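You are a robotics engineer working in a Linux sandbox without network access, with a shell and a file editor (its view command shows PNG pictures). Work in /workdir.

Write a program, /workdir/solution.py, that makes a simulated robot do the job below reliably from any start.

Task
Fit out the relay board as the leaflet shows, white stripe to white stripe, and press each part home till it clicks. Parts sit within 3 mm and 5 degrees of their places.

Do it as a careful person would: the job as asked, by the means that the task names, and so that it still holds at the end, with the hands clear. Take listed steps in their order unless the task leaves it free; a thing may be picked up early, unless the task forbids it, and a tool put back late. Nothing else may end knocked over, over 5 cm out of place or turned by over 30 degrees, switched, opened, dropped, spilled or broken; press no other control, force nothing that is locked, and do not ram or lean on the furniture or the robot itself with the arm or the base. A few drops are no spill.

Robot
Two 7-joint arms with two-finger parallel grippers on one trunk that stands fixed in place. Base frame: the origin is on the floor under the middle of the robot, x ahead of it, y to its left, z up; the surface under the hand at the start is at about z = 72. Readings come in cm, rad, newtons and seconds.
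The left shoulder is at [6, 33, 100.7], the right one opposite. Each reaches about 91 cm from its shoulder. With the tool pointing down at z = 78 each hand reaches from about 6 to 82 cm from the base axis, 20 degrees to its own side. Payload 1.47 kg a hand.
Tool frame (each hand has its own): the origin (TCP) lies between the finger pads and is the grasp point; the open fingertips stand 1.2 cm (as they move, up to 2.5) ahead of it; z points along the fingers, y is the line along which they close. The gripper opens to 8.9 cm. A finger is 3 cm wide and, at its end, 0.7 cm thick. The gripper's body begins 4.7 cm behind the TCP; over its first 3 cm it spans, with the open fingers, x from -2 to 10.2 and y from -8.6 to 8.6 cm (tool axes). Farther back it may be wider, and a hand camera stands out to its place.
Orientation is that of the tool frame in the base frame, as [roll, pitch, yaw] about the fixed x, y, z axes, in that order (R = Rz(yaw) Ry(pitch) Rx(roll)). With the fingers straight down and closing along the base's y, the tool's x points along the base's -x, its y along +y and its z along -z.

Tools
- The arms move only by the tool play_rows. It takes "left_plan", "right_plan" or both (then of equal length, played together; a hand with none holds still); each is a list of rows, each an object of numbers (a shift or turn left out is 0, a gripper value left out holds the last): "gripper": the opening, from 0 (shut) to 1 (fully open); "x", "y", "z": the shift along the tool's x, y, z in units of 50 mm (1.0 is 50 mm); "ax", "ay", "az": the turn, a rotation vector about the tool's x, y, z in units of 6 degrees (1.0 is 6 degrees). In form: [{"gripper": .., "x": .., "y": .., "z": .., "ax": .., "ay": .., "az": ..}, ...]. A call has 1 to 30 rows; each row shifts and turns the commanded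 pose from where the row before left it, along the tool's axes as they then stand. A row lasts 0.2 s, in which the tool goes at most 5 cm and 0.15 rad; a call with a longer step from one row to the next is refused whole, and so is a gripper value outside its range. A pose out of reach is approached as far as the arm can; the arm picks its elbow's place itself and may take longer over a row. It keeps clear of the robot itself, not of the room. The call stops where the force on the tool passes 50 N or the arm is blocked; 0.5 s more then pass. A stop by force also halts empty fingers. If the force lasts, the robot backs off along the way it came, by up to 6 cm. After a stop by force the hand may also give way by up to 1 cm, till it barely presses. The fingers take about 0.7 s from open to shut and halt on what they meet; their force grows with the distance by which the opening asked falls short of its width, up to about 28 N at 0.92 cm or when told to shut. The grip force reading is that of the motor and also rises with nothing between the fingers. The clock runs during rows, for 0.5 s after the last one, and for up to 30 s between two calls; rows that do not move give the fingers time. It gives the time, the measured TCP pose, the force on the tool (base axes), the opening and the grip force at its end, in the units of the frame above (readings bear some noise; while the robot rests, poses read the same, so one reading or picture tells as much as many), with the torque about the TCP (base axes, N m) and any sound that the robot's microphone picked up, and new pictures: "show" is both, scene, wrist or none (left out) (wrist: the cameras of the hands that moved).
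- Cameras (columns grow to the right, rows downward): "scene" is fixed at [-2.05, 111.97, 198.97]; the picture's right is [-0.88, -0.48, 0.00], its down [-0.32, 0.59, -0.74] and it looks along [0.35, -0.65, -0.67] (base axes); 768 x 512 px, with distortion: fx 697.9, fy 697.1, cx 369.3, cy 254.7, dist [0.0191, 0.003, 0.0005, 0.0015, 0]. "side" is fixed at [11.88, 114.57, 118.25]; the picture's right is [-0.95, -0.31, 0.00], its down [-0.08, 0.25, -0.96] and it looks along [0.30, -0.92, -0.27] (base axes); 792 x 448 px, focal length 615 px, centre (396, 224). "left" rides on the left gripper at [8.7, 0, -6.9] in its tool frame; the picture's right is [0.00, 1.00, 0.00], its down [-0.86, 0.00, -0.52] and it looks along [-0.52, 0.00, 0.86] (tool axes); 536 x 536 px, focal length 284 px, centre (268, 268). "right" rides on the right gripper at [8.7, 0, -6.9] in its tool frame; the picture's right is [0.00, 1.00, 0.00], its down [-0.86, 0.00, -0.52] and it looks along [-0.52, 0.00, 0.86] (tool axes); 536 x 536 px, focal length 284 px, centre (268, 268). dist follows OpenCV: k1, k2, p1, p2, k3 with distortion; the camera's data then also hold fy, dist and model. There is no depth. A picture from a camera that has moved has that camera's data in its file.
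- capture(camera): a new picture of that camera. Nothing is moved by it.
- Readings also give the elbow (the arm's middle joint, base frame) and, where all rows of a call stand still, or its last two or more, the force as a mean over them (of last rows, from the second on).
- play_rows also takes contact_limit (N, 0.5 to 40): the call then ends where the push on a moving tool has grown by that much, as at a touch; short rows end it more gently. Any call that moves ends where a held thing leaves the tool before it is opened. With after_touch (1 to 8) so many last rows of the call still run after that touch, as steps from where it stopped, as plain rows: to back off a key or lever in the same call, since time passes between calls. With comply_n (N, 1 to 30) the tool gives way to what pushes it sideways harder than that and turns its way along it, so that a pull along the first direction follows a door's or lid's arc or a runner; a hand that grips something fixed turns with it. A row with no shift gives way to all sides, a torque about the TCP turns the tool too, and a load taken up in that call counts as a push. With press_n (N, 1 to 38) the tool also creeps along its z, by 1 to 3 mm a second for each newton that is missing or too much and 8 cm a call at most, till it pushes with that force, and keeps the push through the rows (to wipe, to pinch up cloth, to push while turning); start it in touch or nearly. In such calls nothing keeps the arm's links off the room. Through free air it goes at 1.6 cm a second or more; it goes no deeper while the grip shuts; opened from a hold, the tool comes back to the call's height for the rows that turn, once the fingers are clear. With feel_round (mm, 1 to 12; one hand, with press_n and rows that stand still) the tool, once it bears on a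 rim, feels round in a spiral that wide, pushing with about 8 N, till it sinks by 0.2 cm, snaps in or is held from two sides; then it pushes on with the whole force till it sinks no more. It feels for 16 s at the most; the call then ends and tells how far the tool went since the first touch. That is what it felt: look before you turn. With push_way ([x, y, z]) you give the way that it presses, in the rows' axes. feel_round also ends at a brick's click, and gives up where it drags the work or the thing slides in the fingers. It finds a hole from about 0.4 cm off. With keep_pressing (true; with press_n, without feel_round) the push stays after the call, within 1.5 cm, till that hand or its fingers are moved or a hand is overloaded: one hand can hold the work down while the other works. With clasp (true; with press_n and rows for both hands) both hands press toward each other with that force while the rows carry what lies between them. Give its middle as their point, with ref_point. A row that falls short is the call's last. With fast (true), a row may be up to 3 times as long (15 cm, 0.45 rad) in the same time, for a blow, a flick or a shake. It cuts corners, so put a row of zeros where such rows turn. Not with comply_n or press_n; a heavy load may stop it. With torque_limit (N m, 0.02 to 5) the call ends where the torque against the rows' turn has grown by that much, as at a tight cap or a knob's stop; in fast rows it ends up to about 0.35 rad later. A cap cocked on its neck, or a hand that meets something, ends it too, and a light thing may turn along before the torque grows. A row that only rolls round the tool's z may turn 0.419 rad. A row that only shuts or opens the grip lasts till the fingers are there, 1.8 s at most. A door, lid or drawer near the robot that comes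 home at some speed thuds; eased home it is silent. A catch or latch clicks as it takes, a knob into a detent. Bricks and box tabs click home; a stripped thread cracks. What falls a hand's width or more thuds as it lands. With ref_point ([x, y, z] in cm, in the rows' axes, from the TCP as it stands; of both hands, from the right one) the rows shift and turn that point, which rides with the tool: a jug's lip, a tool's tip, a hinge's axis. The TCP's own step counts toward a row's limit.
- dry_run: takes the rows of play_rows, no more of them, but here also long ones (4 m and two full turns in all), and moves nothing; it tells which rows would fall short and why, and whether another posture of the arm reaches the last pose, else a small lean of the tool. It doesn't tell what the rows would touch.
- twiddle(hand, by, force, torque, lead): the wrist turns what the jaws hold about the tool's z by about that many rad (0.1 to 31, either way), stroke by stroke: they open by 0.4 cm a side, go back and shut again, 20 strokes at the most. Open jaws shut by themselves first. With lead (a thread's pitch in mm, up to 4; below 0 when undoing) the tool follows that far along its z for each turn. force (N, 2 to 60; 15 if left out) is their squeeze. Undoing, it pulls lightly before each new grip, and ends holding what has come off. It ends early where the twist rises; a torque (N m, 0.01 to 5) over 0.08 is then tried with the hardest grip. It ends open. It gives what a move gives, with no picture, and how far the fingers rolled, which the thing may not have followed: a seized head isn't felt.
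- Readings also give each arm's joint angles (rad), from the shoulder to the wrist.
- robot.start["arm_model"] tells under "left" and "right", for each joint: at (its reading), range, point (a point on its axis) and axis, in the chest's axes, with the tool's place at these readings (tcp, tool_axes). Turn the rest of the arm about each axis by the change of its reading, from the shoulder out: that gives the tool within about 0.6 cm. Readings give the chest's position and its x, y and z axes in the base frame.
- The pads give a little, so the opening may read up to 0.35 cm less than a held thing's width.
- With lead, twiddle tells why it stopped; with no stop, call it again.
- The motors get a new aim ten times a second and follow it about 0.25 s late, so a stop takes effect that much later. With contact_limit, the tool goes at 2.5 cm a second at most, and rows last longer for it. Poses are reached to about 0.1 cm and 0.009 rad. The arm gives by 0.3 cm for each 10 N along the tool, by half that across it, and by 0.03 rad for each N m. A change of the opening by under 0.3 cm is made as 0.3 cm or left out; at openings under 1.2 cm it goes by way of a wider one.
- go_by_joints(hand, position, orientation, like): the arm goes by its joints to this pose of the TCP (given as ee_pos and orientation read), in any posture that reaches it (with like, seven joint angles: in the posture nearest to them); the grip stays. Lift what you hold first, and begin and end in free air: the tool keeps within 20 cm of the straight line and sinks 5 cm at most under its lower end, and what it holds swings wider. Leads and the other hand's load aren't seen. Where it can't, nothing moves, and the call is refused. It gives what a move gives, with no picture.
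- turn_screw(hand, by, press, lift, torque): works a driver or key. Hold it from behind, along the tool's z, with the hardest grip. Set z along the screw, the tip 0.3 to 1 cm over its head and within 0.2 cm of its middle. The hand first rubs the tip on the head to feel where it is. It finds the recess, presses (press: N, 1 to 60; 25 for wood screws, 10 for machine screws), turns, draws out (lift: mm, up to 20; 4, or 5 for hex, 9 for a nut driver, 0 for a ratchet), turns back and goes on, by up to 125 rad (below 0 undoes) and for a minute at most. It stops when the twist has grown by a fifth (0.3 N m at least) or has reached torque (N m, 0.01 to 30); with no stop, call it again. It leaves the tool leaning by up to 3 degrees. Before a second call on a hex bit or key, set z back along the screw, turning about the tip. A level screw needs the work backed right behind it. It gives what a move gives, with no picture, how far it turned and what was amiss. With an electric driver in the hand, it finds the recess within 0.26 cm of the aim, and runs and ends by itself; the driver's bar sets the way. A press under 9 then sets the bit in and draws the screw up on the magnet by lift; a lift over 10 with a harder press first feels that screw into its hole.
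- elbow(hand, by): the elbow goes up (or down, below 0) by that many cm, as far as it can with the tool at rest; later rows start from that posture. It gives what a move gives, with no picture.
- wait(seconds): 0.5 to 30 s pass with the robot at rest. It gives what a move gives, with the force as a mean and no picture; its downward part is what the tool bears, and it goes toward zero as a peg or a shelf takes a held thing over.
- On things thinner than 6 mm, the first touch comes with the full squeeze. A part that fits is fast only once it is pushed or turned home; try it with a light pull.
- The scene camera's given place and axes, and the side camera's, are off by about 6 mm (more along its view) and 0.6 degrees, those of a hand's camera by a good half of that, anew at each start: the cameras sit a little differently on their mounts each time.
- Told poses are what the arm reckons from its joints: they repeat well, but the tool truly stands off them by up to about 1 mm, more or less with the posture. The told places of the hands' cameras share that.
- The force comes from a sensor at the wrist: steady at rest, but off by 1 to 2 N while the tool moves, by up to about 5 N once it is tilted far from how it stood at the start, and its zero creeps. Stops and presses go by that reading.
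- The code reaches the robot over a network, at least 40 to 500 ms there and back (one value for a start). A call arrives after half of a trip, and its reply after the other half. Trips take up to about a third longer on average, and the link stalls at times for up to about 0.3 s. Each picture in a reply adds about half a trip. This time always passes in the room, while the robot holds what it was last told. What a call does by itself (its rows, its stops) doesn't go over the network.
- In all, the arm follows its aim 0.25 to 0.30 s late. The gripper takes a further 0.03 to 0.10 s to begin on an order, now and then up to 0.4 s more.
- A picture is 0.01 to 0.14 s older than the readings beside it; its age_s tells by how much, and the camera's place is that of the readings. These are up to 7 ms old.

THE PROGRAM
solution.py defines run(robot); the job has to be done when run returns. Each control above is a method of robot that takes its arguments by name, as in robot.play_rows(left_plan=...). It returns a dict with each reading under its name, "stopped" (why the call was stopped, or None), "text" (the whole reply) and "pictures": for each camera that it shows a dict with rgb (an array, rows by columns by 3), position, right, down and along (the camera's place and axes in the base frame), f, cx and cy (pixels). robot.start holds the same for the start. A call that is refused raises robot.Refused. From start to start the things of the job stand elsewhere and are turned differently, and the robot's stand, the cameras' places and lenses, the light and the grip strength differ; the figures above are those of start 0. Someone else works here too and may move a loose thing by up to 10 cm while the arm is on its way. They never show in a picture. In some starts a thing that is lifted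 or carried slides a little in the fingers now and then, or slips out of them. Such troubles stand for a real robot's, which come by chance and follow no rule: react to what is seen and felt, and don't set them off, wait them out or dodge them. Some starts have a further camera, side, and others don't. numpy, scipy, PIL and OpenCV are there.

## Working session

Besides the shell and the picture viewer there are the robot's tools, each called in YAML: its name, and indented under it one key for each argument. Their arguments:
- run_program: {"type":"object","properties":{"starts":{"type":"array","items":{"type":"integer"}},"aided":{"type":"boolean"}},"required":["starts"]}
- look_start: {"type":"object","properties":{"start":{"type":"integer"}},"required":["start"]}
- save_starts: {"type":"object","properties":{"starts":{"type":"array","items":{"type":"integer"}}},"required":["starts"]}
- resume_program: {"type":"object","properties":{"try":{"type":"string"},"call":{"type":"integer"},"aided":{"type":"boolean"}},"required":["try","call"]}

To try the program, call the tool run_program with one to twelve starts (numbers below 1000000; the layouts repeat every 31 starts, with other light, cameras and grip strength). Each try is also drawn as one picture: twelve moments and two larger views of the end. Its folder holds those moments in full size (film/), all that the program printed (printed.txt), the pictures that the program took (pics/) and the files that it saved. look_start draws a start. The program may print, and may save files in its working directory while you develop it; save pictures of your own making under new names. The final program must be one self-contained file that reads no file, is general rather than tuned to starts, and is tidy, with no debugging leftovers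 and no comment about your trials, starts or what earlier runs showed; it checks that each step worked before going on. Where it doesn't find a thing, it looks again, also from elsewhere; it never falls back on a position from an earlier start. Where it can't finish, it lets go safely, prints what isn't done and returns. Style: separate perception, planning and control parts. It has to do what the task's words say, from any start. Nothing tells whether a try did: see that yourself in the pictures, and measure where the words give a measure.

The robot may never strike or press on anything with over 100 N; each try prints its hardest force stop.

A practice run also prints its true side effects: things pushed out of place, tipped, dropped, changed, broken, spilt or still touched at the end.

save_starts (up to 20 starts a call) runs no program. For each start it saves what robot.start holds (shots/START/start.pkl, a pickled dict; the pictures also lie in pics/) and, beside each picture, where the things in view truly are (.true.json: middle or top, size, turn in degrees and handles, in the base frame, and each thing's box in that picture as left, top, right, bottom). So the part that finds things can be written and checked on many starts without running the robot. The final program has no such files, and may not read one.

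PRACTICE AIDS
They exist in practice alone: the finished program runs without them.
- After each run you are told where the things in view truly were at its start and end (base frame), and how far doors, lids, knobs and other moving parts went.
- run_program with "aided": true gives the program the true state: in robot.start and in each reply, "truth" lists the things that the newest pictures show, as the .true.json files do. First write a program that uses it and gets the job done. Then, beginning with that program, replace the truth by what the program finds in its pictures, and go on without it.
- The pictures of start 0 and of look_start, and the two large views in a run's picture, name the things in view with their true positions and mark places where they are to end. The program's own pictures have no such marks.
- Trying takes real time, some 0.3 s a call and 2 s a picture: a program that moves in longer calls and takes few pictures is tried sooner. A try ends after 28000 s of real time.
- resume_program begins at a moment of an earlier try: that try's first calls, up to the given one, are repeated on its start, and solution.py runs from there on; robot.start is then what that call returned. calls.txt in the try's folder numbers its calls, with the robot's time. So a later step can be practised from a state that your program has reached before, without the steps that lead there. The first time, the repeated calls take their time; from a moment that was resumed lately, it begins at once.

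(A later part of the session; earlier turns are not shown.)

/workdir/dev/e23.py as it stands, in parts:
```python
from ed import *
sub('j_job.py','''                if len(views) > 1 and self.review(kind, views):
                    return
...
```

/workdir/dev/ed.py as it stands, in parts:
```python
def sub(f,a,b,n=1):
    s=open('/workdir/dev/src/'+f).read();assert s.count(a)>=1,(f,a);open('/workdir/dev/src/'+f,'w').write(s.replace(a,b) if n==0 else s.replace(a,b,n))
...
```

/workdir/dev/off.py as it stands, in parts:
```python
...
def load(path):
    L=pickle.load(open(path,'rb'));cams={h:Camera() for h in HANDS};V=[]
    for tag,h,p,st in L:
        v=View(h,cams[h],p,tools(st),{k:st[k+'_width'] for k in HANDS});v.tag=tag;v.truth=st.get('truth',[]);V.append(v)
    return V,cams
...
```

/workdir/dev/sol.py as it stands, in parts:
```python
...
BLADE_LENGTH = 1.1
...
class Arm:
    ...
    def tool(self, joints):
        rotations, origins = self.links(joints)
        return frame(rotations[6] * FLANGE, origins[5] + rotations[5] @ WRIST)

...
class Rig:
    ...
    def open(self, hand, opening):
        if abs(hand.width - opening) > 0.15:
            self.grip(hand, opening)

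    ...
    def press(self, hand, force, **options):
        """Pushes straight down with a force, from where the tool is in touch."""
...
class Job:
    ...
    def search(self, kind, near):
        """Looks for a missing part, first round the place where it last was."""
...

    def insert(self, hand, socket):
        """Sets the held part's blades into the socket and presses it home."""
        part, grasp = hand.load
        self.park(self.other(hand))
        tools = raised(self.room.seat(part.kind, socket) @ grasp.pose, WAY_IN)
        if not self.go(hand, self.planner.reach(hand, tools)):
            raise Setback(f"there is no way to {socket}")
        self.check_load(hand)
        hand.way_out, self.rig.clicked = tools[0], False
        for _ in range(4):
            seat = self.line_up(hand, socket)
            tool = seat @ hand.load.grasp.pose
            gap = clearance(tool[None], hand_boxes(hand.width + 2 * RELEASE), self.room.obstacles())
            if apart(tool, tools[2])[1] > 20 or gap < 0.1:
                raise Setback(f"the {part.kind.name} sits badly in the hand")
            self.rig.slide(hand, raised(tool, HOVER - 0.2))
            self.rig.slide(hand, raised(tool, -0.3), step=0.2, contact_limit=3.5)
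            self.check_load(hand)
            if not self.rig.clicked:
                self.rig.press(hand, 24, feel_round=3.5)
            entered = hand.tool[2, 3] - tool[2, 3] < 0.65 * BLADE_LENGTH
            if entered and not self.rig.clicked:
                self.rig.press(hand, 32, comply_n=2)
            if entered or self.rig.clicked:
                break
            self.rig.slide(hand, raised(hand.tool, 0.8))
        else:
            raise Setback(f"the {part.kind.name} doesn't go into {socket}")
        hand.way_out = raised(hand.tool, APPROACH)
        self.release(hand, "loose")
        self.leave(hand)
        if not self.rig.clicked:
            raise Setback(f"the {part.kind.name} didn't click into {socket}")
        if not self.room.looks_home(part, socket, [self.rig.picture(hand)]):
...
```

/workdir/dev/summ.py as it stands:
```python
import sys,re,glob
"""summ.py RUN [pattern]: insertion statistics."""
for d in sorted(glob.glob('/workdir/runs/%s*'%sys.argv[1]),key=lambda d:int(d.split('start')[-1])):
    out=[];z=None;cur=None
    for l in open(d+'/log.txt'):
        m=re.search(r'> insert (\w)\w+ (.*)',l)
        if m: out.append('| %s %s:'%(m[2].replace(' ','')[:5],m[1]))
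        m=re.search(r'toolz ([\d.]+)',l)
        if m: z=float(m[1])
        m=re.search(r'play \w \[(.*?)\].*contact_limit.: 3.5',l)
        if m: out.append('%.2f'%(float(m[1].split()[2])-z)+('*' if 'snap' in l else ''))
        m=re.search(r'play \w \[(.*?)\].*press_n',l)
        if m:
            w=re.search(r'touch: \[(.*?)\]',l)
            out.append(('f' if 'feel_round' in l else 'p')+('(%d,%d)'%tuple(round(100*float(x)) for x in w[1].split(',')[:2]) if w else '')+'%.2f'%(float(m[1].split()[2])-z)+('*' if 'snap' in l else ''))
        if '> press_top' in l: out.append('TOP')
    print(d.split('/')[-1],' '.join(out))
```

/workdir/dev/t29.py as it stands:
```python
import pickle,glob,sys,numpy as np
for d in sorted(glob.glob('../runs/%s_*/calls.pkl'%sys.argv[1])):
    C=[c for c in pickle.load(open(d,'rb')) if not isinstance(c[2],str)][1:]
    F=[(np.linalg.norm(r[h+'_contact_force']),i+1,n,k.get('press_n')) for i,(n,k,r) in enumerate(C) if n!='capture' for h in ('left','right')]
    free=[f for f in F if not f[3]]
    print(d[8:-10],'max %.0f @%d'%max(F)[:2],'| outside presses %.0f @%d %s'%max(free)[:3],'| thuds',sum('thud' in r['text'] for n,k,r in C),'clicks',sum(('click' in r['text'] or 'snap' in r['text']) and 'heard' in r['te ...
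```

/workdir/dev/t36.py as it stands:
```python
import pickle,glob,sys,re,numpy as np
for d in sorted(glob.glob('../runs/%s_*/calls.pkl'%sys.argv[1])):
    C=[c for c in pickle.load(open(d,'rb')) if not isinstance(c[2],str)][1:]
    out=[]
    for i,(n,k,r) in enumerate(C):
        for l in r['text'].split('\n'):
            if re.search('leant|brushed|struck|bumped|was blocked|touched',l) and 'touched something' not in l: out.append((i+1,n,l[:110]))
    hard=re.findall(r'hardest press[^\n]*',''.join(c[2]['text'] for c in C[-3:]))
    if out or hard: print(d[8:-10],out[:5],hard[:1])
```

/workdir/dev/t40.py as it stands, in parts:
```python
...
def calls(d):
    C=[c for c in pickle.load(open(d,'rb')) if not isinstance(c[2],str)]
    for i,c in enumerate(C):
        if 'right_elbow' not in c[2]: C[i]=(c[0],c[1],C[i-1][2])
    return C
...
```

```bash
cd /workdir/dev; python t36.py 034; python t29.py 034; python summ.py 034 | grep "15517\|15518"; python - <<'E'
import pickle
for r in ('034_start15517','034_start15518','034_start15511'):
    C=[c for c in pickle.load(open('/workdir/runs/%s/calls.pkl'%r,'rb')) if c[0]=='capture']
    print(r,[(t['name'][:4],t['centre'],t['tilt']) for t in C[-1][2]['truth'] if 'relay' in t['name']])
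print(C[-1][2]['truth'][0])
E
```

```text
034_start15510 max 2 @108 | outside presses 2 @101 play_rows | thuds 0 clicks 7
034_start15511 max 2 @198 | outside presses 1 @164 play_rows | thuds 0 clicks 7
034_start15513 max 29 @197 | outside presses 2 @122 play_rows | thuds 0 clicks 7
034_start15514 max 3 @211 | outside presses 2 @210 play_rows | thuds 0 clicks 7
034_start15517 max 2 @189 | outside presses 2 @189 go_by_joints | thuds 0 clicks 7
034_start15518 max 2 @214 | outside presses 2 @270 play_rows | thuds 0 clicks 7
034_start15520 max 2 @210 | outside presses 2 @120 play_rows | thuds 0 clicks 7
034_start15521 max 3 @259 | outside presses 3 @259 go_by_joints | thuds 1 clicks 7
034_start15517 | MAIN l: 0.77 f(-24,6)-0.02* | COIL1 r: 0.78 f(-8,-22)0.07* | COIL2 l: 0.82 f(-25,4)0.10* | COIL3 r: 0.71 f(0,-1)-0.06* | 24VIN l: 1.10 f(-9,5)0.09* | FUSE l: 0.92 f(8,-3)0.00* | 4700u r: 0.93 f(4,0)0.05*
034_start15518 | MAIN l: 0.74 f(-26,0)-0.01* | COIL1 l: 0.71 f(-20,5)0.05* | COIL2 l: 0.88 f(4,1)0.06* | COIL3 l: 0.83 f(-32,-1)0.05* | 24VIN r: 0.27 f(-8,-9)0.13* | FUSE r: 1.16 f(1,6)0.28* | 4700u l: 1.02 f(-1,-6)0.02*
034_start15517 [('red ', [64.5, 6.1, 75.5], 1), ('blue', [64.5, -10.1, 75.5], 1), ('blue', [64.5, 0.6, 75.6], 4), ('blue', [64.4, -4.6, 75.6], 3)]
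034_start15518 [('red ', [64.5, 6.1, 75.5], 1), ('blue', [64.5, -4.7, 75.5], 0), ('blue', [64.4, 0.8, 75.6], 3), ('blue', [64.4, -10.1, 75.5], 3)]
034_start15511 [('red ', [64.5, 6.1, 75.5], 2), ('blue', [64.5, -10.0, 75.5], 2), ('blue', [64.5, 0.7, 75.5], 0), ('blue', [64.5, -4.7, 75.5], 1)]
{'name': 'red relay', 'centre': [64.5, 6.1, 75.5], 'size': [2.8, 2.8, 3.8], 'yaw': -90.0, 'tilt': 2, 'foot_top_z': [73.6, 77.4]}
```

View /workdir/runs/034_start15517/film.png

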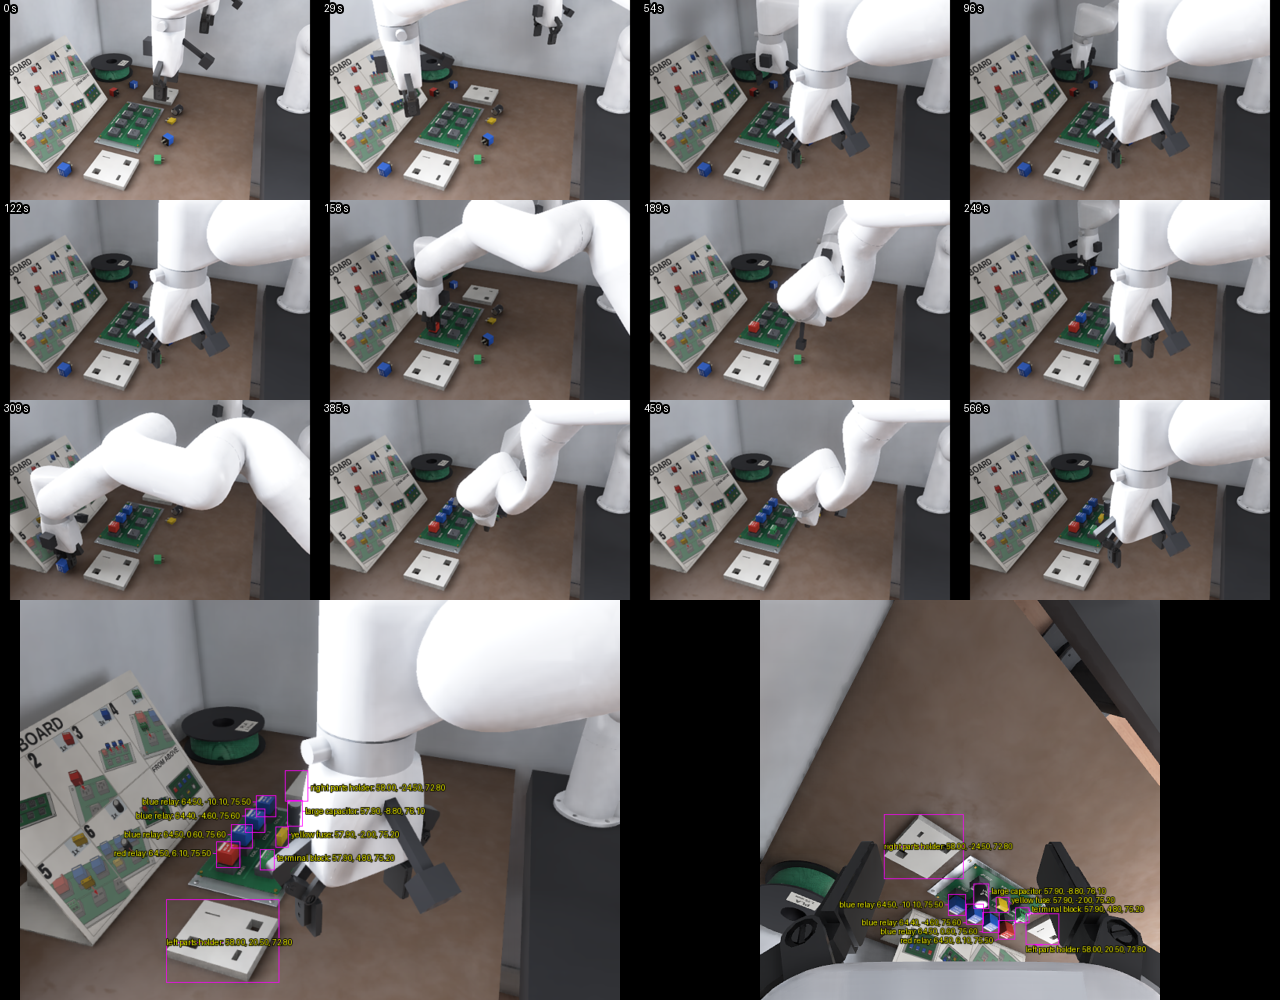

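```bash
cd /workdir/dev; cat summ.py; cat > t55.py <<'E'
import pickle,glob,sys,collections,re,numpy as np
H=collections.defaultdict(collections.Counter)
for d in sorted(glob.glob('/workdir/runs/%s_*'%sys.argv[1])):
    try: C=[c for c in pickle.load(open(d+'/calls.pkl','rb')) if c[0]=='capture']
    except Exception: continue
    last={}
    for c in C[-4:]:
        for t in c[2].get('truth',[]):
            if t['name'].split()[-1] in('relay','block','fuse','capacitor') and 75<t['centre'][2]<76.4 and t['tilt']<20: last[t['name'],round(t['centre'][1]/2.7+.26)]=t
    seen=[]
    for t in last.values():
        if any(np.linalg.norm(np.subtract(t['centre'],s))<1 for s in seen): continue
        seen.append(t['centre']);H[t['name'].split()[-1]][t['tilt']]+=1
        if t['tilt']>=3: print(d[14:],t['name'],t['centre'],t['tilt'],t['yaw'],t['foot_top_z'])
for k,v in H.items(): print(k,sorted(v.items()))
E
python t55.py '0[23][0-9]'
```

```text
import sys,re,glob
"""summ.py RUN [pattern]: insertion statistics."""
for d in sorted(glob.glob('/workdir/runs/%s*'%sys.argv[1]),key=lambda d:int(d.split('start')[-1])):
    out=[];z=None;cur=None
    for l in open(d+'/log.txt'):
        m=re.search(r'> insert (\w)\w+ (.*)',l)
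        if m: out.append('| %s %s:'%(m[2].replace(' ','')[:5],m[1]))
        m=re.search(r'toolz ([\d.]+)',l)
        if m: z=float(m[1])
        m=re.search(r'play \w \[(.*?)\].*contact_limit.: 3.5',l)
        if m: out.append('%.2f'%(float(m[1].split()[2])-z)+('*' if 'snap' in l else ''))
        m=re.search(r'play \w \[(.*?)\].*press_n',l)
        if m:
            w=re.search(r'touch: \[(.*?)\]',l)
            out.append(('f' if 'feel_round' in l else 'p')+('(%d,%d)'%tuple(round(100*float(x)) for x in w[1].split(',')[:2]) if w else '')+'%.2f'%(float(m[1].split()[2])-z)+('*' if 'snap' in l else ''))
        if '> press_top' in l: out.append('TOP')
    print(d.split('/')[-1],' '.join(out))
020_start14 blue relay [64.6, -9.7, 75.5] 3 -90.0 [73.6, 77.5]
020_start16 blue relay [64.4, -15.1, 75.5] 3 -90.0 [73.6, 77.5]
020_start19 blue relay [64.5, -9.7, 75.5] 3 -90.0 [73.6, 77.5]
020_start19 blue relay [64.4, -4.2, 75.6] 3 -90.0 [73.6, 77.6]
020_start4 blue relay [64.4, -4.6, 75.6] 3 -90.0 [73.6, 77.6]
021_start28 red relay [69.6, 6.1, 75.5] 3 -90.0 [73.6, 77.5]
021_start30 blue relay [64.4, -14.7, 75.5] 3 -90.0 [73.6, 77.5]
022_start40 blue relay [69.5, -4.8, 75.5] 3 -90.0 [73.6, 77.5]
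022_start43 blue relay [69.4, 0.7, 75.5] 3 -90.0 [73.6, 77.5]
022_start44 blue relay [64.4, -9.3, 75.5] 3 -90.0 [73.6, 77.5]
023_start63 blue relay [64.4, 0.8, 75.6] 4 -90.0 [73.6, 77.6]
024_start8074 blue relay [64.4, -9.6, 75.6] 3 -90.0 [73.6, 77.6]
025_start3105 red relay [69.4, 6.1, 75.5] 3 -90.0 [73.6, 77.5]
025_start3105 blue relay [69.5, 0.6, 75.6] 4 -90.0 [73.6, 77.6]
025_start3114 blue relay [64.5, -9.8, 75.6] 3 -90.0 [73.6, 77.6]
026_start31019 blue relay [64.4, -9.7, 75.5] 3 -89.0 [73.6, 77.5]
027_start6202 blue relay [69.5, -4.6, 75.5] 3 -90.0 [73.6, 77.5]
027_start6209 blue relay [69.4, -4.7, 75.6] 3 -90.0 [73.6, 77.5]
027_start6210 blue relay [64.5, -4.4, 75.6] 3 -90.0 [73.6, 77.6]
027_start6224 blue relay [69.4, -10.1, 75.6] 3 -90.0 [73.6, 77.6]
029_start31016 blue relay [64.4, -4.2, 75.6] 3 -90.0 [73.6, 77.6]
029_start6219 blue relay [64.4, -15.1, 75.5] 3 -90.0 [73.6, 77.5]
029_start9301 blue relay [64.5, -4.6, 75.6] 3 -90.0 [73.6, 77.5]
029_start9304 blue relay [64.5, -4.6, 75.5] 3 -90.0 [73.6, 77.5]
029_start9309 blue relay [69.4, 0.7, 75.5] 3 -90.0 [73.6, 77.5]
033_start15500 blue relay [69.5, -4.8, 75.5] 3 -90.0 [73.6, 77.5]
033_start15505 blue relay [69.4, -10.1, 75.5] 3 -90.0 [73.6, 77.5]
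034_start15517 blue relay [64.5, 0.6, 75.6] 4 -90.0 [73.6, 77.6]
034_start15517 blue relay [64.4, -4.6, 75.6] 3 -90.0 [73.6, 77.5]
034_start15518 blue relay [64.4, 0.8, 75.6] 3 -90.0 [73.6, 77.6]
034_start15518 blue relay [64.4, -10.1, 75.5] 3 -90.0 [73.6, 77.5]
034_start15520 blue relay [64.5, -20.1, 75.5] 3 -90.0 [73.6, 77.5]
relay [(0, 119), (1, 147), (2, 82), (3, 29), (4, 3)]
block [(0, 94)]
fuse [(0, 70), (1, 23)]
capacitor [(0, 51), (1, 40)]
```

```bash
cd /workdir/dev; cat > t56.py <<'E'
import pickle,glob,sys,re,numpy as np
np.set_printoptions(precision=2,suppress=True,linewidth=200)
rows=[]
for d in sorted(glob.glob('/workdir/runs/%s_*'%sys.argv[1])):
    try: C=[c for c in pickle.load(open(d+'/calls.pkl','rb')) if not isinstance(c[2],str)]
    except Exception: continue
    cur=None
    for l in open(d+'/log.txt'):
        m=re.search(r'> insert (\w)\w+ (.*)',l)
        if m: cur=dict(run=d[14:],socket=m[2],hand=m[1],feel=None)
        if not cur: continue
        m=re.search(r'seat \[(.*?)\].*toolz ([\d.]+)',l)
        if m: cur['seat']=np.array(m[1].split(),float);cur['z']=float(m[2])
        m=re.search(r'play \w \[(.*?)\].*contact_limit.: 3.5',l)
        if m: cur['p0']=np.array(m[1].split(),float)
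        m=re.search(r'play \w \[(.*?)\].*press_n',l)
        if m: cur['p1']=np.array(m[1].split(),float);cur['feel']=cur['feel'] or 'feel_round' in l;cur['n']=cur.get('n',0)+1
        if 'looks_home' in l and 'p1' in cur:
            n=int(l.split()[0]);T=[t for t in C[n][2].get('truth',[]) if np.linalg.norm(t['centre']-cur['seat'])<1.2]
            if T: cur['tilt']=T[0]['tilt'];rows.append(cur)
            cur=None
pickle.dump(rows,open('/tmp/ins.pkl','wb'))
for kind,sel in (('relay',('MAIN','COIL')),('terminal',('24',)),('fuse',('FUSE',)),('cap',('47',))):
    R=[r for r in rows if r['socket'].startswith(sel)]
    h0=np.array([r['p0'][2]-r['z'] for r in R]);tr=np.array([r['p0'][2]-r['p1'][2] for r in R]);off=np.array([np.linalg.norm((r['p1']-r['p0'])[:2]) for r in R]);t=np.array([r['tilt'] for r in R])
    print(kind,len(R),'presses>1:',sum(r['n']>1 for r in R),'h0',np.histogram(h0,np.arange(0,1.7,.1))[0],'\n   travel',np.histogram(tr,np.arange(0,1.7,.1))[0])
    if kind=='relay':
        for a,b in ((0,.05),(.05,.1),(.1,.15),(.15,.2),(.2,.3),(.3,1)): s=(off>=a)&(off<b);print('   off',a,b,np.bincount(t[s],minlength=5))
        for a,b in ((0,.75),(.75,.85),(.85,.95),(.95,2)): s=(h0>=a)&(h0<b);print('   h0',a,b,np.bincount(t[s],minlength=5))
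        for f in (True,False): s=np.array([r['feel']==f for r in R]);print('   feel',f,np.bincount(t[s],minlength=5))
E
python t56.py '0[23][0-9]'; grep -n -A16 "> insert right COIL 1" ../runs/034_start15517/log.txt | cut -c1-330
```

```text
relay 376 presses>1: 12 h0 [  0   0   0   0   0   0  26 167 110  42  15   8   6   1   0   1] 
   travel [  0   0   0   0   0   0   8 253  68  25  13   7   2   0   0   0]
   off 0 0.05 [39 53 24  0  0]
   off 0.05 0.1 [50 61 26  2  0]
   off 0.1 0.15 [20 17  6  0  0]
   off 0.15 0.2 [3 5 8 4 0]
   off 0.2 0.3 [ 0 11 19 20  3]
   off 0.3 1 [1 0 1 3 0]
   h0 0 0.75 [26 21 29  6  1]
   h0 0.75 0.85 [58 65 37 18  2]
   h0 0.85 0.95 [17 38 11  4  0]
   h0 0.95 2 [12 23  7  1  0]
   feel True [113 147  84  29   3]
   feel False [0 0 0 0 0]
terminal 93 presses>1: 15 h0 [ 5 40 24  1  0  2  0  1  0  4  7  8  0  1  0  0] 
   travel [ 0 62  4  4  2  0  1  1  0  5 13  1  0  0  0  0]
fuse 92 presses>1: 0 h0 [ 0  0  0  0  0  0  3  8 34 29 13  4  0  0  0  0] 
   travel [ 0  0  0  0  0  0  0  1 40 26 19  4  1  1  0  0]
cap 91 presses>1: 0 h0 [ 0  0  0  0  0  0  0  0 24 48 16  3  0  0  0  0] 
   travel [ 0  0  0  0  0  0  0  0 41 42  8  0  0  0  0  0]
113: 90  198.2     > insert right COIL 1
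114- 91  200.9       . go_b l [35.99 32.91 98.03] F [ 0.  0. -0.] w 3.94 dq 0.03  
115- 92  205.1       . go_b r [64.45  0.7  84.65] F [-0. -0. -0.] w 2.81 dq 0.02  
116- 92  205.1       > line_up right COIL 1
117- 93  207.5         . play r [64.46  0.72 80.43] F [-0.  0. -0.] w 2.81 {'contact_limit': 6}  
118- 94  207.5           near blue relay 1v [64.46  0.51 77.65] sup 0.73 merit 1.76 True err [-0.04 -0.21 -0.2 ] dyaw -90 tilt 1.8 (true 0)
119- 94  207.5           load moved [-0.   -0.08  0.02] [-1.31  0.03  0.02] err [-0.04 -0.06 -0.05] dyaw -90 tilt 1.3 (true 0)
120- 94  207.5       < line_up  cpu 0.3
121- 94  207.5         seat [64.43  0.65 76.02] moved [-0.04 -0.04  0.03] toolz 78.66
122- 95  208.9       . play r [64.43  0.72 80.24] F [-1.  0. -1.] w 2.81   
123- 96  210.9       . play r [64.49  0.61 79.44] F [ 1.  0. -0.] w 2.81 {'contact_limit': 3.5} stopped in row 7 (right hand): the force on the tool changed by as much as was asked; the  
124- 97  219.8       . play r [64.43  0.39 78.73] F [-0. -1.  1.] w 2.81 {'press_n': 24, 'feel_round': 3.5} stopped in row 10 (right hand): it sank and bears again, or is held from two sides; the co the right tool went since the first touch: [-0.08, -0.22, -0.61] | heard: snap | stopped in row 10 (right hand): it sank and bears 
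125- 98  220.9       . play r [64.43  0.39 78.73] F [-0. -0.  0.] w 3.86   
126- 99  222.0       . play r [64.39  0.36 84.69] F [-0.  0. -1.] w 3.86   
127-100  222.0         looks_home COIL 1 True
128-100  222.0     < insert  cpu 0.5
129-100  222.0   < attempt  cpu 3.8
```

```bash
cd /workdir/dev; cp -r src src_034; python - <<'E'
from ed import *
sub('j_job.py','''            if not self.rig.clicked:
                self.rig.press(hand, 24, feel_round=3.5)
            entered = hand.tool[2, 3] - tool[2, 3] < 0.65 * BLADE_LENGTH
            if entered and not self.rig.clicked:
                self.rig.press(hand, 32, comply_n=2)
            if entered or self.rig.clicked:
                break
''','''            if self.push_in(hand, tool):
                break
''')
sub('j_job.py','''    def insert(self, hand, socket):
''','''    def push_in(self, hand, home):
        """Presses on from the first touch towards a tool pose; False if the blades stay out."""
        def share_out():
            return (hand.tool[2, 3] - home[2, 3]) / BLADE_LENGTH

        # Feeling round with the blades already in their slots would tilt the part.
        if not self.rig.clicked and share_out() < 0.8:
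            self.rig.press(hand, 24)
        if not self.rig.clicked and share_out() > 0.5:
            self.rig.press(hand, 24, feel_round=3.5)
        if not self.rig.clicked and share_out() < 0.65:
            self.rig.press(hand, 32, comply_n=2)
        return self.rig.clicked or share_out() < 0.65

    def insert(self, hand, socket):
''')
E
python build.py dev; awk 'length>100' sol.py; sed -i "s/('f' if 'feel_round' in l else 'p')/('f' if 'feel_round' in l else 'p' if ': 32' in l else 's')/" summ.py
```

```text
(no output)
```

run_program:
  starts: [15517,15518,15504,15512]
  aided: true

```text
start 15517: the program ran to its end; ended at 592 s after 300 calls; force stops 0; side effects: none; picture: runs/035_start15517/film.png
truly, at the start (base frame, cm): red relay middle [76.8, -18.6, 73.4], turned -15.0 degrees; blue relay middle [70.5, 25.3, 73.4], turned 85.0 degrees; blue relay middle [46.6, 3.5, 73.4], turned -114.0 degrees; blue relay middle [72.6, -27.9, 73.4], turned 166.0 degrees; terminal block middle [46.2, 12.1, 72.7], turned 109.0 degrees; yellow fuse middle [49.0, -8.7, 72.5], turned -105.0 degrees; large capacitor middle [47.8, -15.3, 73.5], turned -106.0 degrees; left parts holder middle [58.0, 20.5, 72.8], turned -90.0 degrees; right parts holder middle [58.0, -24.5, 72.8], turned -90.0 degrees; new coil middle [56.5, 42.5, 74.5], turned -65.0 degrees
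truly, at the end (base frame, cm): red relay middle [64.5, 6.1, 75.5], turned -90.0 degrees; blue relay middle [64.5, -10.0, 75.5], turned -90.0 degrees; blue relay middle [64.5, 0.8, 75.5], turned -90.0 degrees; blue relay middle [64.5, -4.7, 75.5], turned -90.0 degrees; terminal block middle [57.9, 4.8, 75.2], turned -90.0 degrees; yellow fuse middle [57.9, -2.0, 75.2], turned -90.0 degrees; large capacitor middle [57.9, -8.8, 76.1], turned -90.0 degrees; new coil middle [56.5, 42.5, 74.5], turned -65.0 degrees; right parts holder middle [58.0, -24.5, 72.8], turned -90.0 degrees; left parts holder middle [58.0, 20.5, 72.8], turned -90.0 degrees; star knob middle [56.2, 65.0, 80.3], turned -90.0 degrees; coil clamp middle [61.5, 65.0, 79.9], turned -90.0 degrees
4700 uF: the capacitor isn't where it was
All parts are pressed home.

start 15518: the program ran to its end; ended at 593 s after 283 calls; force stops 0; side effects: none; picture: runs/035_start15518/film.png
truly, at the start (base frame, cm): red relay middle [59.8, -15.3, 73.8], turned -123.0 degrees; blue relay middle [40.1, 11.7, 73.4], turned 132.0 degrees; blue relay middle [46.5, 4.5, 73.4], turned -175.0 degrees; blue relay middle [62.9, -35.7, 73.4], turned 154.0 degrees; terminal block middle [48.0, -5.7, 72.7], turned -145.0 degrees; yellow fuse middle [60.4, 10.6, 73.0], turned -177.0 degrees; large capacitor middle [46.2, -25.5, 73.5], turned -53.0 degrees; right parts holder middle [58.0, -24.5, 72.8], turned -90.0 degrees; left parts holder middle [58.0, 20.5, 72.8], turned -90.0 degrees
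truly, at the end (base frame, cm): red relay middle [64.5, 6.1, 75.5], turned -90.0 degrees; blue relay middle [64.5, -10.1, 75.5], turned -90.0 degrees; blue relay middle [64.5, 0.7, 75.5], turned -90.0 degrees; blue relay middle [64.5, -4.7, 75.5], turned -90.0 degrees; terminal block middle [57.9, 4.8, 75.2], turned -90.0 degrees; yellow fuse middle [57.9, -2.0, 75.2], turned 90.0 degrees; large capacitor middle [57.9, -8.8, 76.1], turned -90.0 degrees; right parts holder middle [58.0, -24.5, 72.8], turned -90.0 degrees; left parts holder middle [58.0, 20.5, 72.8], turned -90.0 degrees
All parts are pressed home.

start 15504: the program ran to its end; ended at 644 s after 328 calls; force stops 0; side effects: none; picture: runs/035_start15504/film.png
truly, at the start (base frame, cm): red relay middle [52.6, -14.9, 73.7], turned 179.0 degrees; blue relay middle [37.9, 13.0, 73.4], turned -174.0 degrees; blue relay middle [43.8, 1.8, 73.4], turned 37.0 degrees; blue relay middle [72.4, -21.8, 73.4], turned -10.0 degrees; terminal block middle [52.6, 34.0, 72.7], turned 137.0 degrees; yellow fuse middle [73.7, 26.5, 72.5], turned 14.0 degrees; large capacitor middle [52.8, -40.7, 73.5], turned -34.0 degrees; left parts holder middle [58.0, 20.5, 72.8], turned -90.0 degrees; right parts holder middle [58.0, -24.5, 72.8], turned -90.0 degrees; new coil middle [56.5, 42.5, 74.5], turned -65.0 degrees
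truly, at the end (base frame, cm): red relay middle [64.5, 6.1, 75.5], turned -90.0 degrees; blue relay middle [64.5, -10.1, 75.5], turned -90.0 degrees; blue relay middle [64.5, 0.7, 75.5], turned -90.0 degrees; blue relay middle [64.5, -4.7, 75.5], turned -90.0 degrees; terminal block middle [57.9, 4.8, 75.2], turned -90.0 degrees; yellow fuse middle [57.9, -2.0, 75.2], turned 90.0 degrees; large capacitor middle [57.9, -8.8, 76.1], turned -90.0 degrees; new coil middle [56.5, 42.5, 74.5], turned -65.0 degrees; right parts holder middle [58.0, -24.5, 72.8], turned -90.0 degrees; left parts holder middle [58.0, 20.5, 72.8], turned -90.0 degrees; star knob middle [56.2, 65.0, 80.3], turned -90.0 degrees; coil clamp middle [61.5, 65.0, 79.9], turned -90.0 degrees
MAIN: the red relay slipped out of the right hand
COIL 3: the blue relay has moved
4700 uF: the capacitor didn't click into 4700 uF
All parts are pressed home.

start 15512: the program ran to its end; ended at 641 s after 297 calls; force stops 0; side effects: none; picture: runs/035_start15512/film.png
truly, at the start (base frame, cm): red relay middle [69.0, -15.2, 73.8], turned -69.0 degrees; blue relay middle [42.7, 19.9, 73.4], turned -91.0 degrees; blue relay middle [43.8, 6.1, 73.4], turned -114.0 degrees; blue relay middle [56.4, 2.6, 73.4], turned 75.0 degrees; terminal block middle [50.3, 19.2, 72.7], turned -9.0 degrees; yellow fuse middle [51.0, 13.3, 72.5], turned -32.0 degrees; large capacitor middle [50.1, -6.7, 73.5], turned 94.0 degrees; right parts holder middle [63.0, -24.5, 72.8], turned -90.0 degrees; left parts holder middle [63.0, 20.5, 72.8], turned -90.0 degrees; leaflet middle [87.2, 2.5, 85.3], turned -87.0 degrees; filament spool middle [92.5, -37.5, 75.2], turned -90.0 degrees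; new coil middle [61.5, 42.5, 74.5], turned -65.0 degrees
truly, at the end (base frame, cm): red relay middle [69.5, 6.1, 75.5], turned -90.0 degrees; blue relay middle [69.5, -4.6, 75.5], turned -90.0 degrees; blue relay middle [69.5, 0.7, 75.5], turned -90.0 degrees; blue relay middle [69.5, -10.1, 75.5], turned -90.0 degrees; terminal block middle [62.9, 4.8, 75.2], turned -90.0 degrees; yellow fuse middle [62.9, -2.0, 75.2], turned -90.0 degrees; large capacitor middle [62.9, -8.8, 76.1], turned -90.0 degrees; new coil middle [61.5, 42.5, 74.5], turned -65.0 degrees; right parts holder middle [63.0, -24.5, 72.8], turned -90.0 degrees; left parts holder middle [63.0, 20.5, 72.8], turned -90.0 degrees
COIL 1: the fingers missed the blue relay
COIL 3: the blue relay isn't where it was
All parts are pressed home.
```

```bash
cd /workdir/dev; python summ.py 035; python t55.py 035; python t29.py 035; python t36.py 035; grep -n -A42 "> insert .* 4700" ../runs/035_start15504/log.txt | cut -c1-260; grep -A12 "> insert .* COIL 1" ../runs/035_start15517/log.txt | cut -c1-260
```

```text
035_start15504 | MAIN l: 0.77 s-0.03* | COIL1 r: 0.79 s-0.03* | COIL2 l: 0.85 s0.00* | COIL3 r: 0.88 f(4,0)0.10* | 24VIN r: 0.58 s0.06* | FUSE r: 0.96 f(11,7)0.08* | 4700u l: 0.85 s0.26 p-0.05 TOP s1.60*
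035_start15512 | MAIN l: 0.78 s0.05* | COIL1 l: 0.84 s-0.05* | COIL2 r: 0.73 s-0.05* | COIL3 r: 0.86 s0.05* | 24VIN r: 0.24 s0.08* | FUSE l: 0.94 f(6,-2)-0.07* | 4700u r: 0.99 f(6,0)0.12*
035_start15517 | MAIN l: 0.76 s0.00* | COIL1 r: 0.76 s-0.01* | COIL2 l: 0.76 s0.00* | COIL3 r: 0.77 s0.02* | 24VIN l: 0.35 s0.12* | FUSE l: 0.98 f(3,-6)0.08* | 4700u r: 0.92 f(-2,0)0.03*
035_start15518 | MAIN l: 0.72 s-0.05* | COIL1 r: 0.84 s0.04* | COIL2 l: 0.84 s0.04* | COIL3 r: 1.23 f(2,0)0.13* | 24VIN r: 0.25 s0.11* | FUSE r: 1.10 f(-20,-14)-0.03* | 4700u l: 0.95 f(-3,-2)0.03*
relay [(0, 6), (1, 8), (2, 2)]
block [(0, 4)]
fuse [(0, 3), (1, 1)]
capacitor [(0, 3), (1, 1)]
035_start15504 max 29 @302 | outside presses 3 @74 play_rows | thuds 0 clicks 7
035_start15512 max 29 @143 | outside presses 2 @216 go_by_joints | thuds 0 clicks 7
035_start15517 max 28 @99 | outside presses 1 @116 go_by_joints | thuds 0 clicks 7
035_start15518 max 28 @201 | outside presses 2 @248 play_rows | thuds 0 clicks 7
431:293  569.1     > insert left 4700 uF
432-294  571.5       . go_b r [ 35.96 -33.01  97.99] F [0. 0. 0.] w 4.0 dq 0.03  
433-295  574.2       . go_b l [57.89 -8.82 85.45] F [-0. -0. -0.] w 3.0 dq 0.01  
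434-295  574.2       > line_up left 4700 uF
435-296  576.5         . play l [57.87 -8.79 81.21] F [ 0.  0. -0.] w 3.0 {'contact_limit': 6}  
436-297  576.5           near capacitor 1v [57.8  -8.76 78.29] sup 0.81 merit 1.34 True err [-0.19  0.04 -0.16] dyaw -90 tilt 0.8 (true 0)
437-297  576.5           load moved [0.01 0.03 0.03] [ 0.01 -0.7  -0.65] err [-0.13  0.04 -0.09] dyaw -90 tilt 0.6 (true 0)
438-297  576.5       < line_up  cpu 0.5
439-297  576.5         seat [57.79 -8.77 76.63] moved [-0.07  0.05  0.04] toolz 79.48
440-298  578.0       . play l [57.84 -8.79 81.17] F [-0. -0. -0.] w 3.0   
441-299  579.9       . play l [57.85 -8.79 80.33] F [-0.  0.  0.] w 3.0 {'contact_limit': 3.5} stopped in row 7 (left hand): the force on the tool changed by as much as was asked; the c 
442-300  582.5       . play l [58.27 -8.87 79.74] F [-5.  6. 23.] w 3.0 {'press_n': 24}  
443-301  583.4       . go_b l [58.26 -8.87 79.74] F [-1.  0.  2.] w 3.0 dq 0.01  
444-302  586.0       . play l [58.31 -8.83 79.43] F [-2.  2. 29.] w 3.0 {'press_n': 32}  
445-303  586.8       . go_b l [58.29 -8.83 79.43] F [-1.  0.  1.] w 3.0 dq 0.01  
446-304  587.9       . play l [58.3  -8.83 79.43] F [-0.  0.  0.] w 4.04   
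447-305  588.9       . play l [58.27 -8.79 85.51] F [-0.  0.  0.] w 4.04   
448-305  588.9     < SETBACK insert the capacitor didn't click into 4700 uF
449-305  588.9   < SETBACK attempt the capacitor didn't click into 4700 uF
450-305  588.9   > recover
451-305  588.9   < recover  cpu 0.0
452-305  588.9   > attempt capacitor 4700 uF
453-305  588.9     > inspect capacitor@[58.3  -8.79 76.58] left
454-306  591.8       . play l [58.28 -8.83 85.43] F [-0. -0.  0.] w 8.88   
455-307  594.4       . go_b l [58.28 -8.51 85.51] F [-0. -0.  0.] w 8.88 dq 0.03  
456-309  597.4       . go_b l [58.51 -8.78 85.61] F [-0. -0.  0.] w 8.88 dq 0.01  
457-310  597.4         near capacitor 2v [57.94 -8.82 77.11] sup 0.72 merit 1.17 True err [ 0.04 -0.01 -0.04] dyaw -89 tilt 1.1 (true 1)
458-310  597.4         anyhow capacitor 2v [57.94 -8.82 77.11] sup 0.72 merit 1.17 True err [ 0.04 -0.01 -0.04] dyaw -89 tilt 1.1 (true 1)
459-310  597.4     < inspect  cpu 0.8
460-310  597.4     > press_top capacitor@[57.94 -8.82 77.11] 4700 uF 
461-311  599.7       . play l [58.51 -8.78 85.61] F [-0.  0.  0.] w 0.0   
462-312  604.2       . go_b l [57.87 -8.86 87.06] F [-0.  0.  0.] w 0.0 dq 0.02  
463-313  609.0       . play l [57.87 -8.81 81.56] F [-0.  0.  1.] w 0.0 {'contact_limit': 4} stopped in row 21 (left hand): the force on the tool changed by as much as was asked; the  
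464-314  611.6       . play l [57.86 -8.74 81.08] F [-2.  2. 21.] w 0.0 {'press_n': 22}  heard: snap
465-315  612.5       . go_b l [57.84 -8.71 81.1 ] F [-1.  0.  1.] w 0.0 dq 0.00  
466-316  613.5       . play l [57.84 -8.78 86.97] F [-0. -0. -0.] w 0.0   
467-316  613.5     < press_top  cpu 0.0
468-316  613.5   < attempt  cpu 2.6
469-316  613.5 < fit  cpu 7.7
470-316  613.5 > check_board
471-316  613.5   > recover
472-316  613.5   < recover  cpu 0.0
473-317  614.9   . play l [57.88 -8.74 87.02] F [-0. -0.  0.] w 8.88   
 92  195.8     > insert right COIL 1
 93  198.4       . go_b l [35.94 33.08 98.02] F [-0. -0. -0.] w 3.94 dq 0.03  
 94  202.6       . go_b r [64.49  0.69 84.73] F [-0.  0. -1.] w 2.81 dq 0.01  
 94  202.6       > line_up right COIL 1
 95  205.0         . play r [64.48  0.67 80.56] F [0. 0. 0.] w 2.81 {'contact_limit': 6}  
 96  205.0           near blue relay 1v [64.46  0.55 77.74] sup 0.84 merit 2.00 True err [-0.05 -0.13 -0.11] dyaw -90 tilt 2.1 (true 0)
 96  205.0           load moved [-0.02 -0.06  0.01] [2.11 0.1  0.02] err [-0.04 -0.04 -0.01] dyaw -90 tilt 2.1 (true 0)
 96  205.0       < line_up  cpu 0.4
 96  205.0         seat [64.43  0.66 76.03] moved [-0.04 -0.02  0.02] toolz 78.75
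 97  206.5       . play r [64.44  0.75 80.35] F [0. 0. 0.] w 2.81   
 98  208.6       . play r [64.46  0.87 79.51] F [ 0.  0. -0.] w 2.81 {'contact_limit': 3.5} stopped in row 7 (right hand): the force on the tool changed by as much as was asked; the  
 99  211.3       . play r [64.49  0.86 78.74] F [-12.  -7.  24.] w 2.81 {'press_n': 24}  heard: snap
100  212.2       . go_b r [64.48  0.85 78.75] F [-1. -1.  1.] w 2.81 dq 0.01  
```

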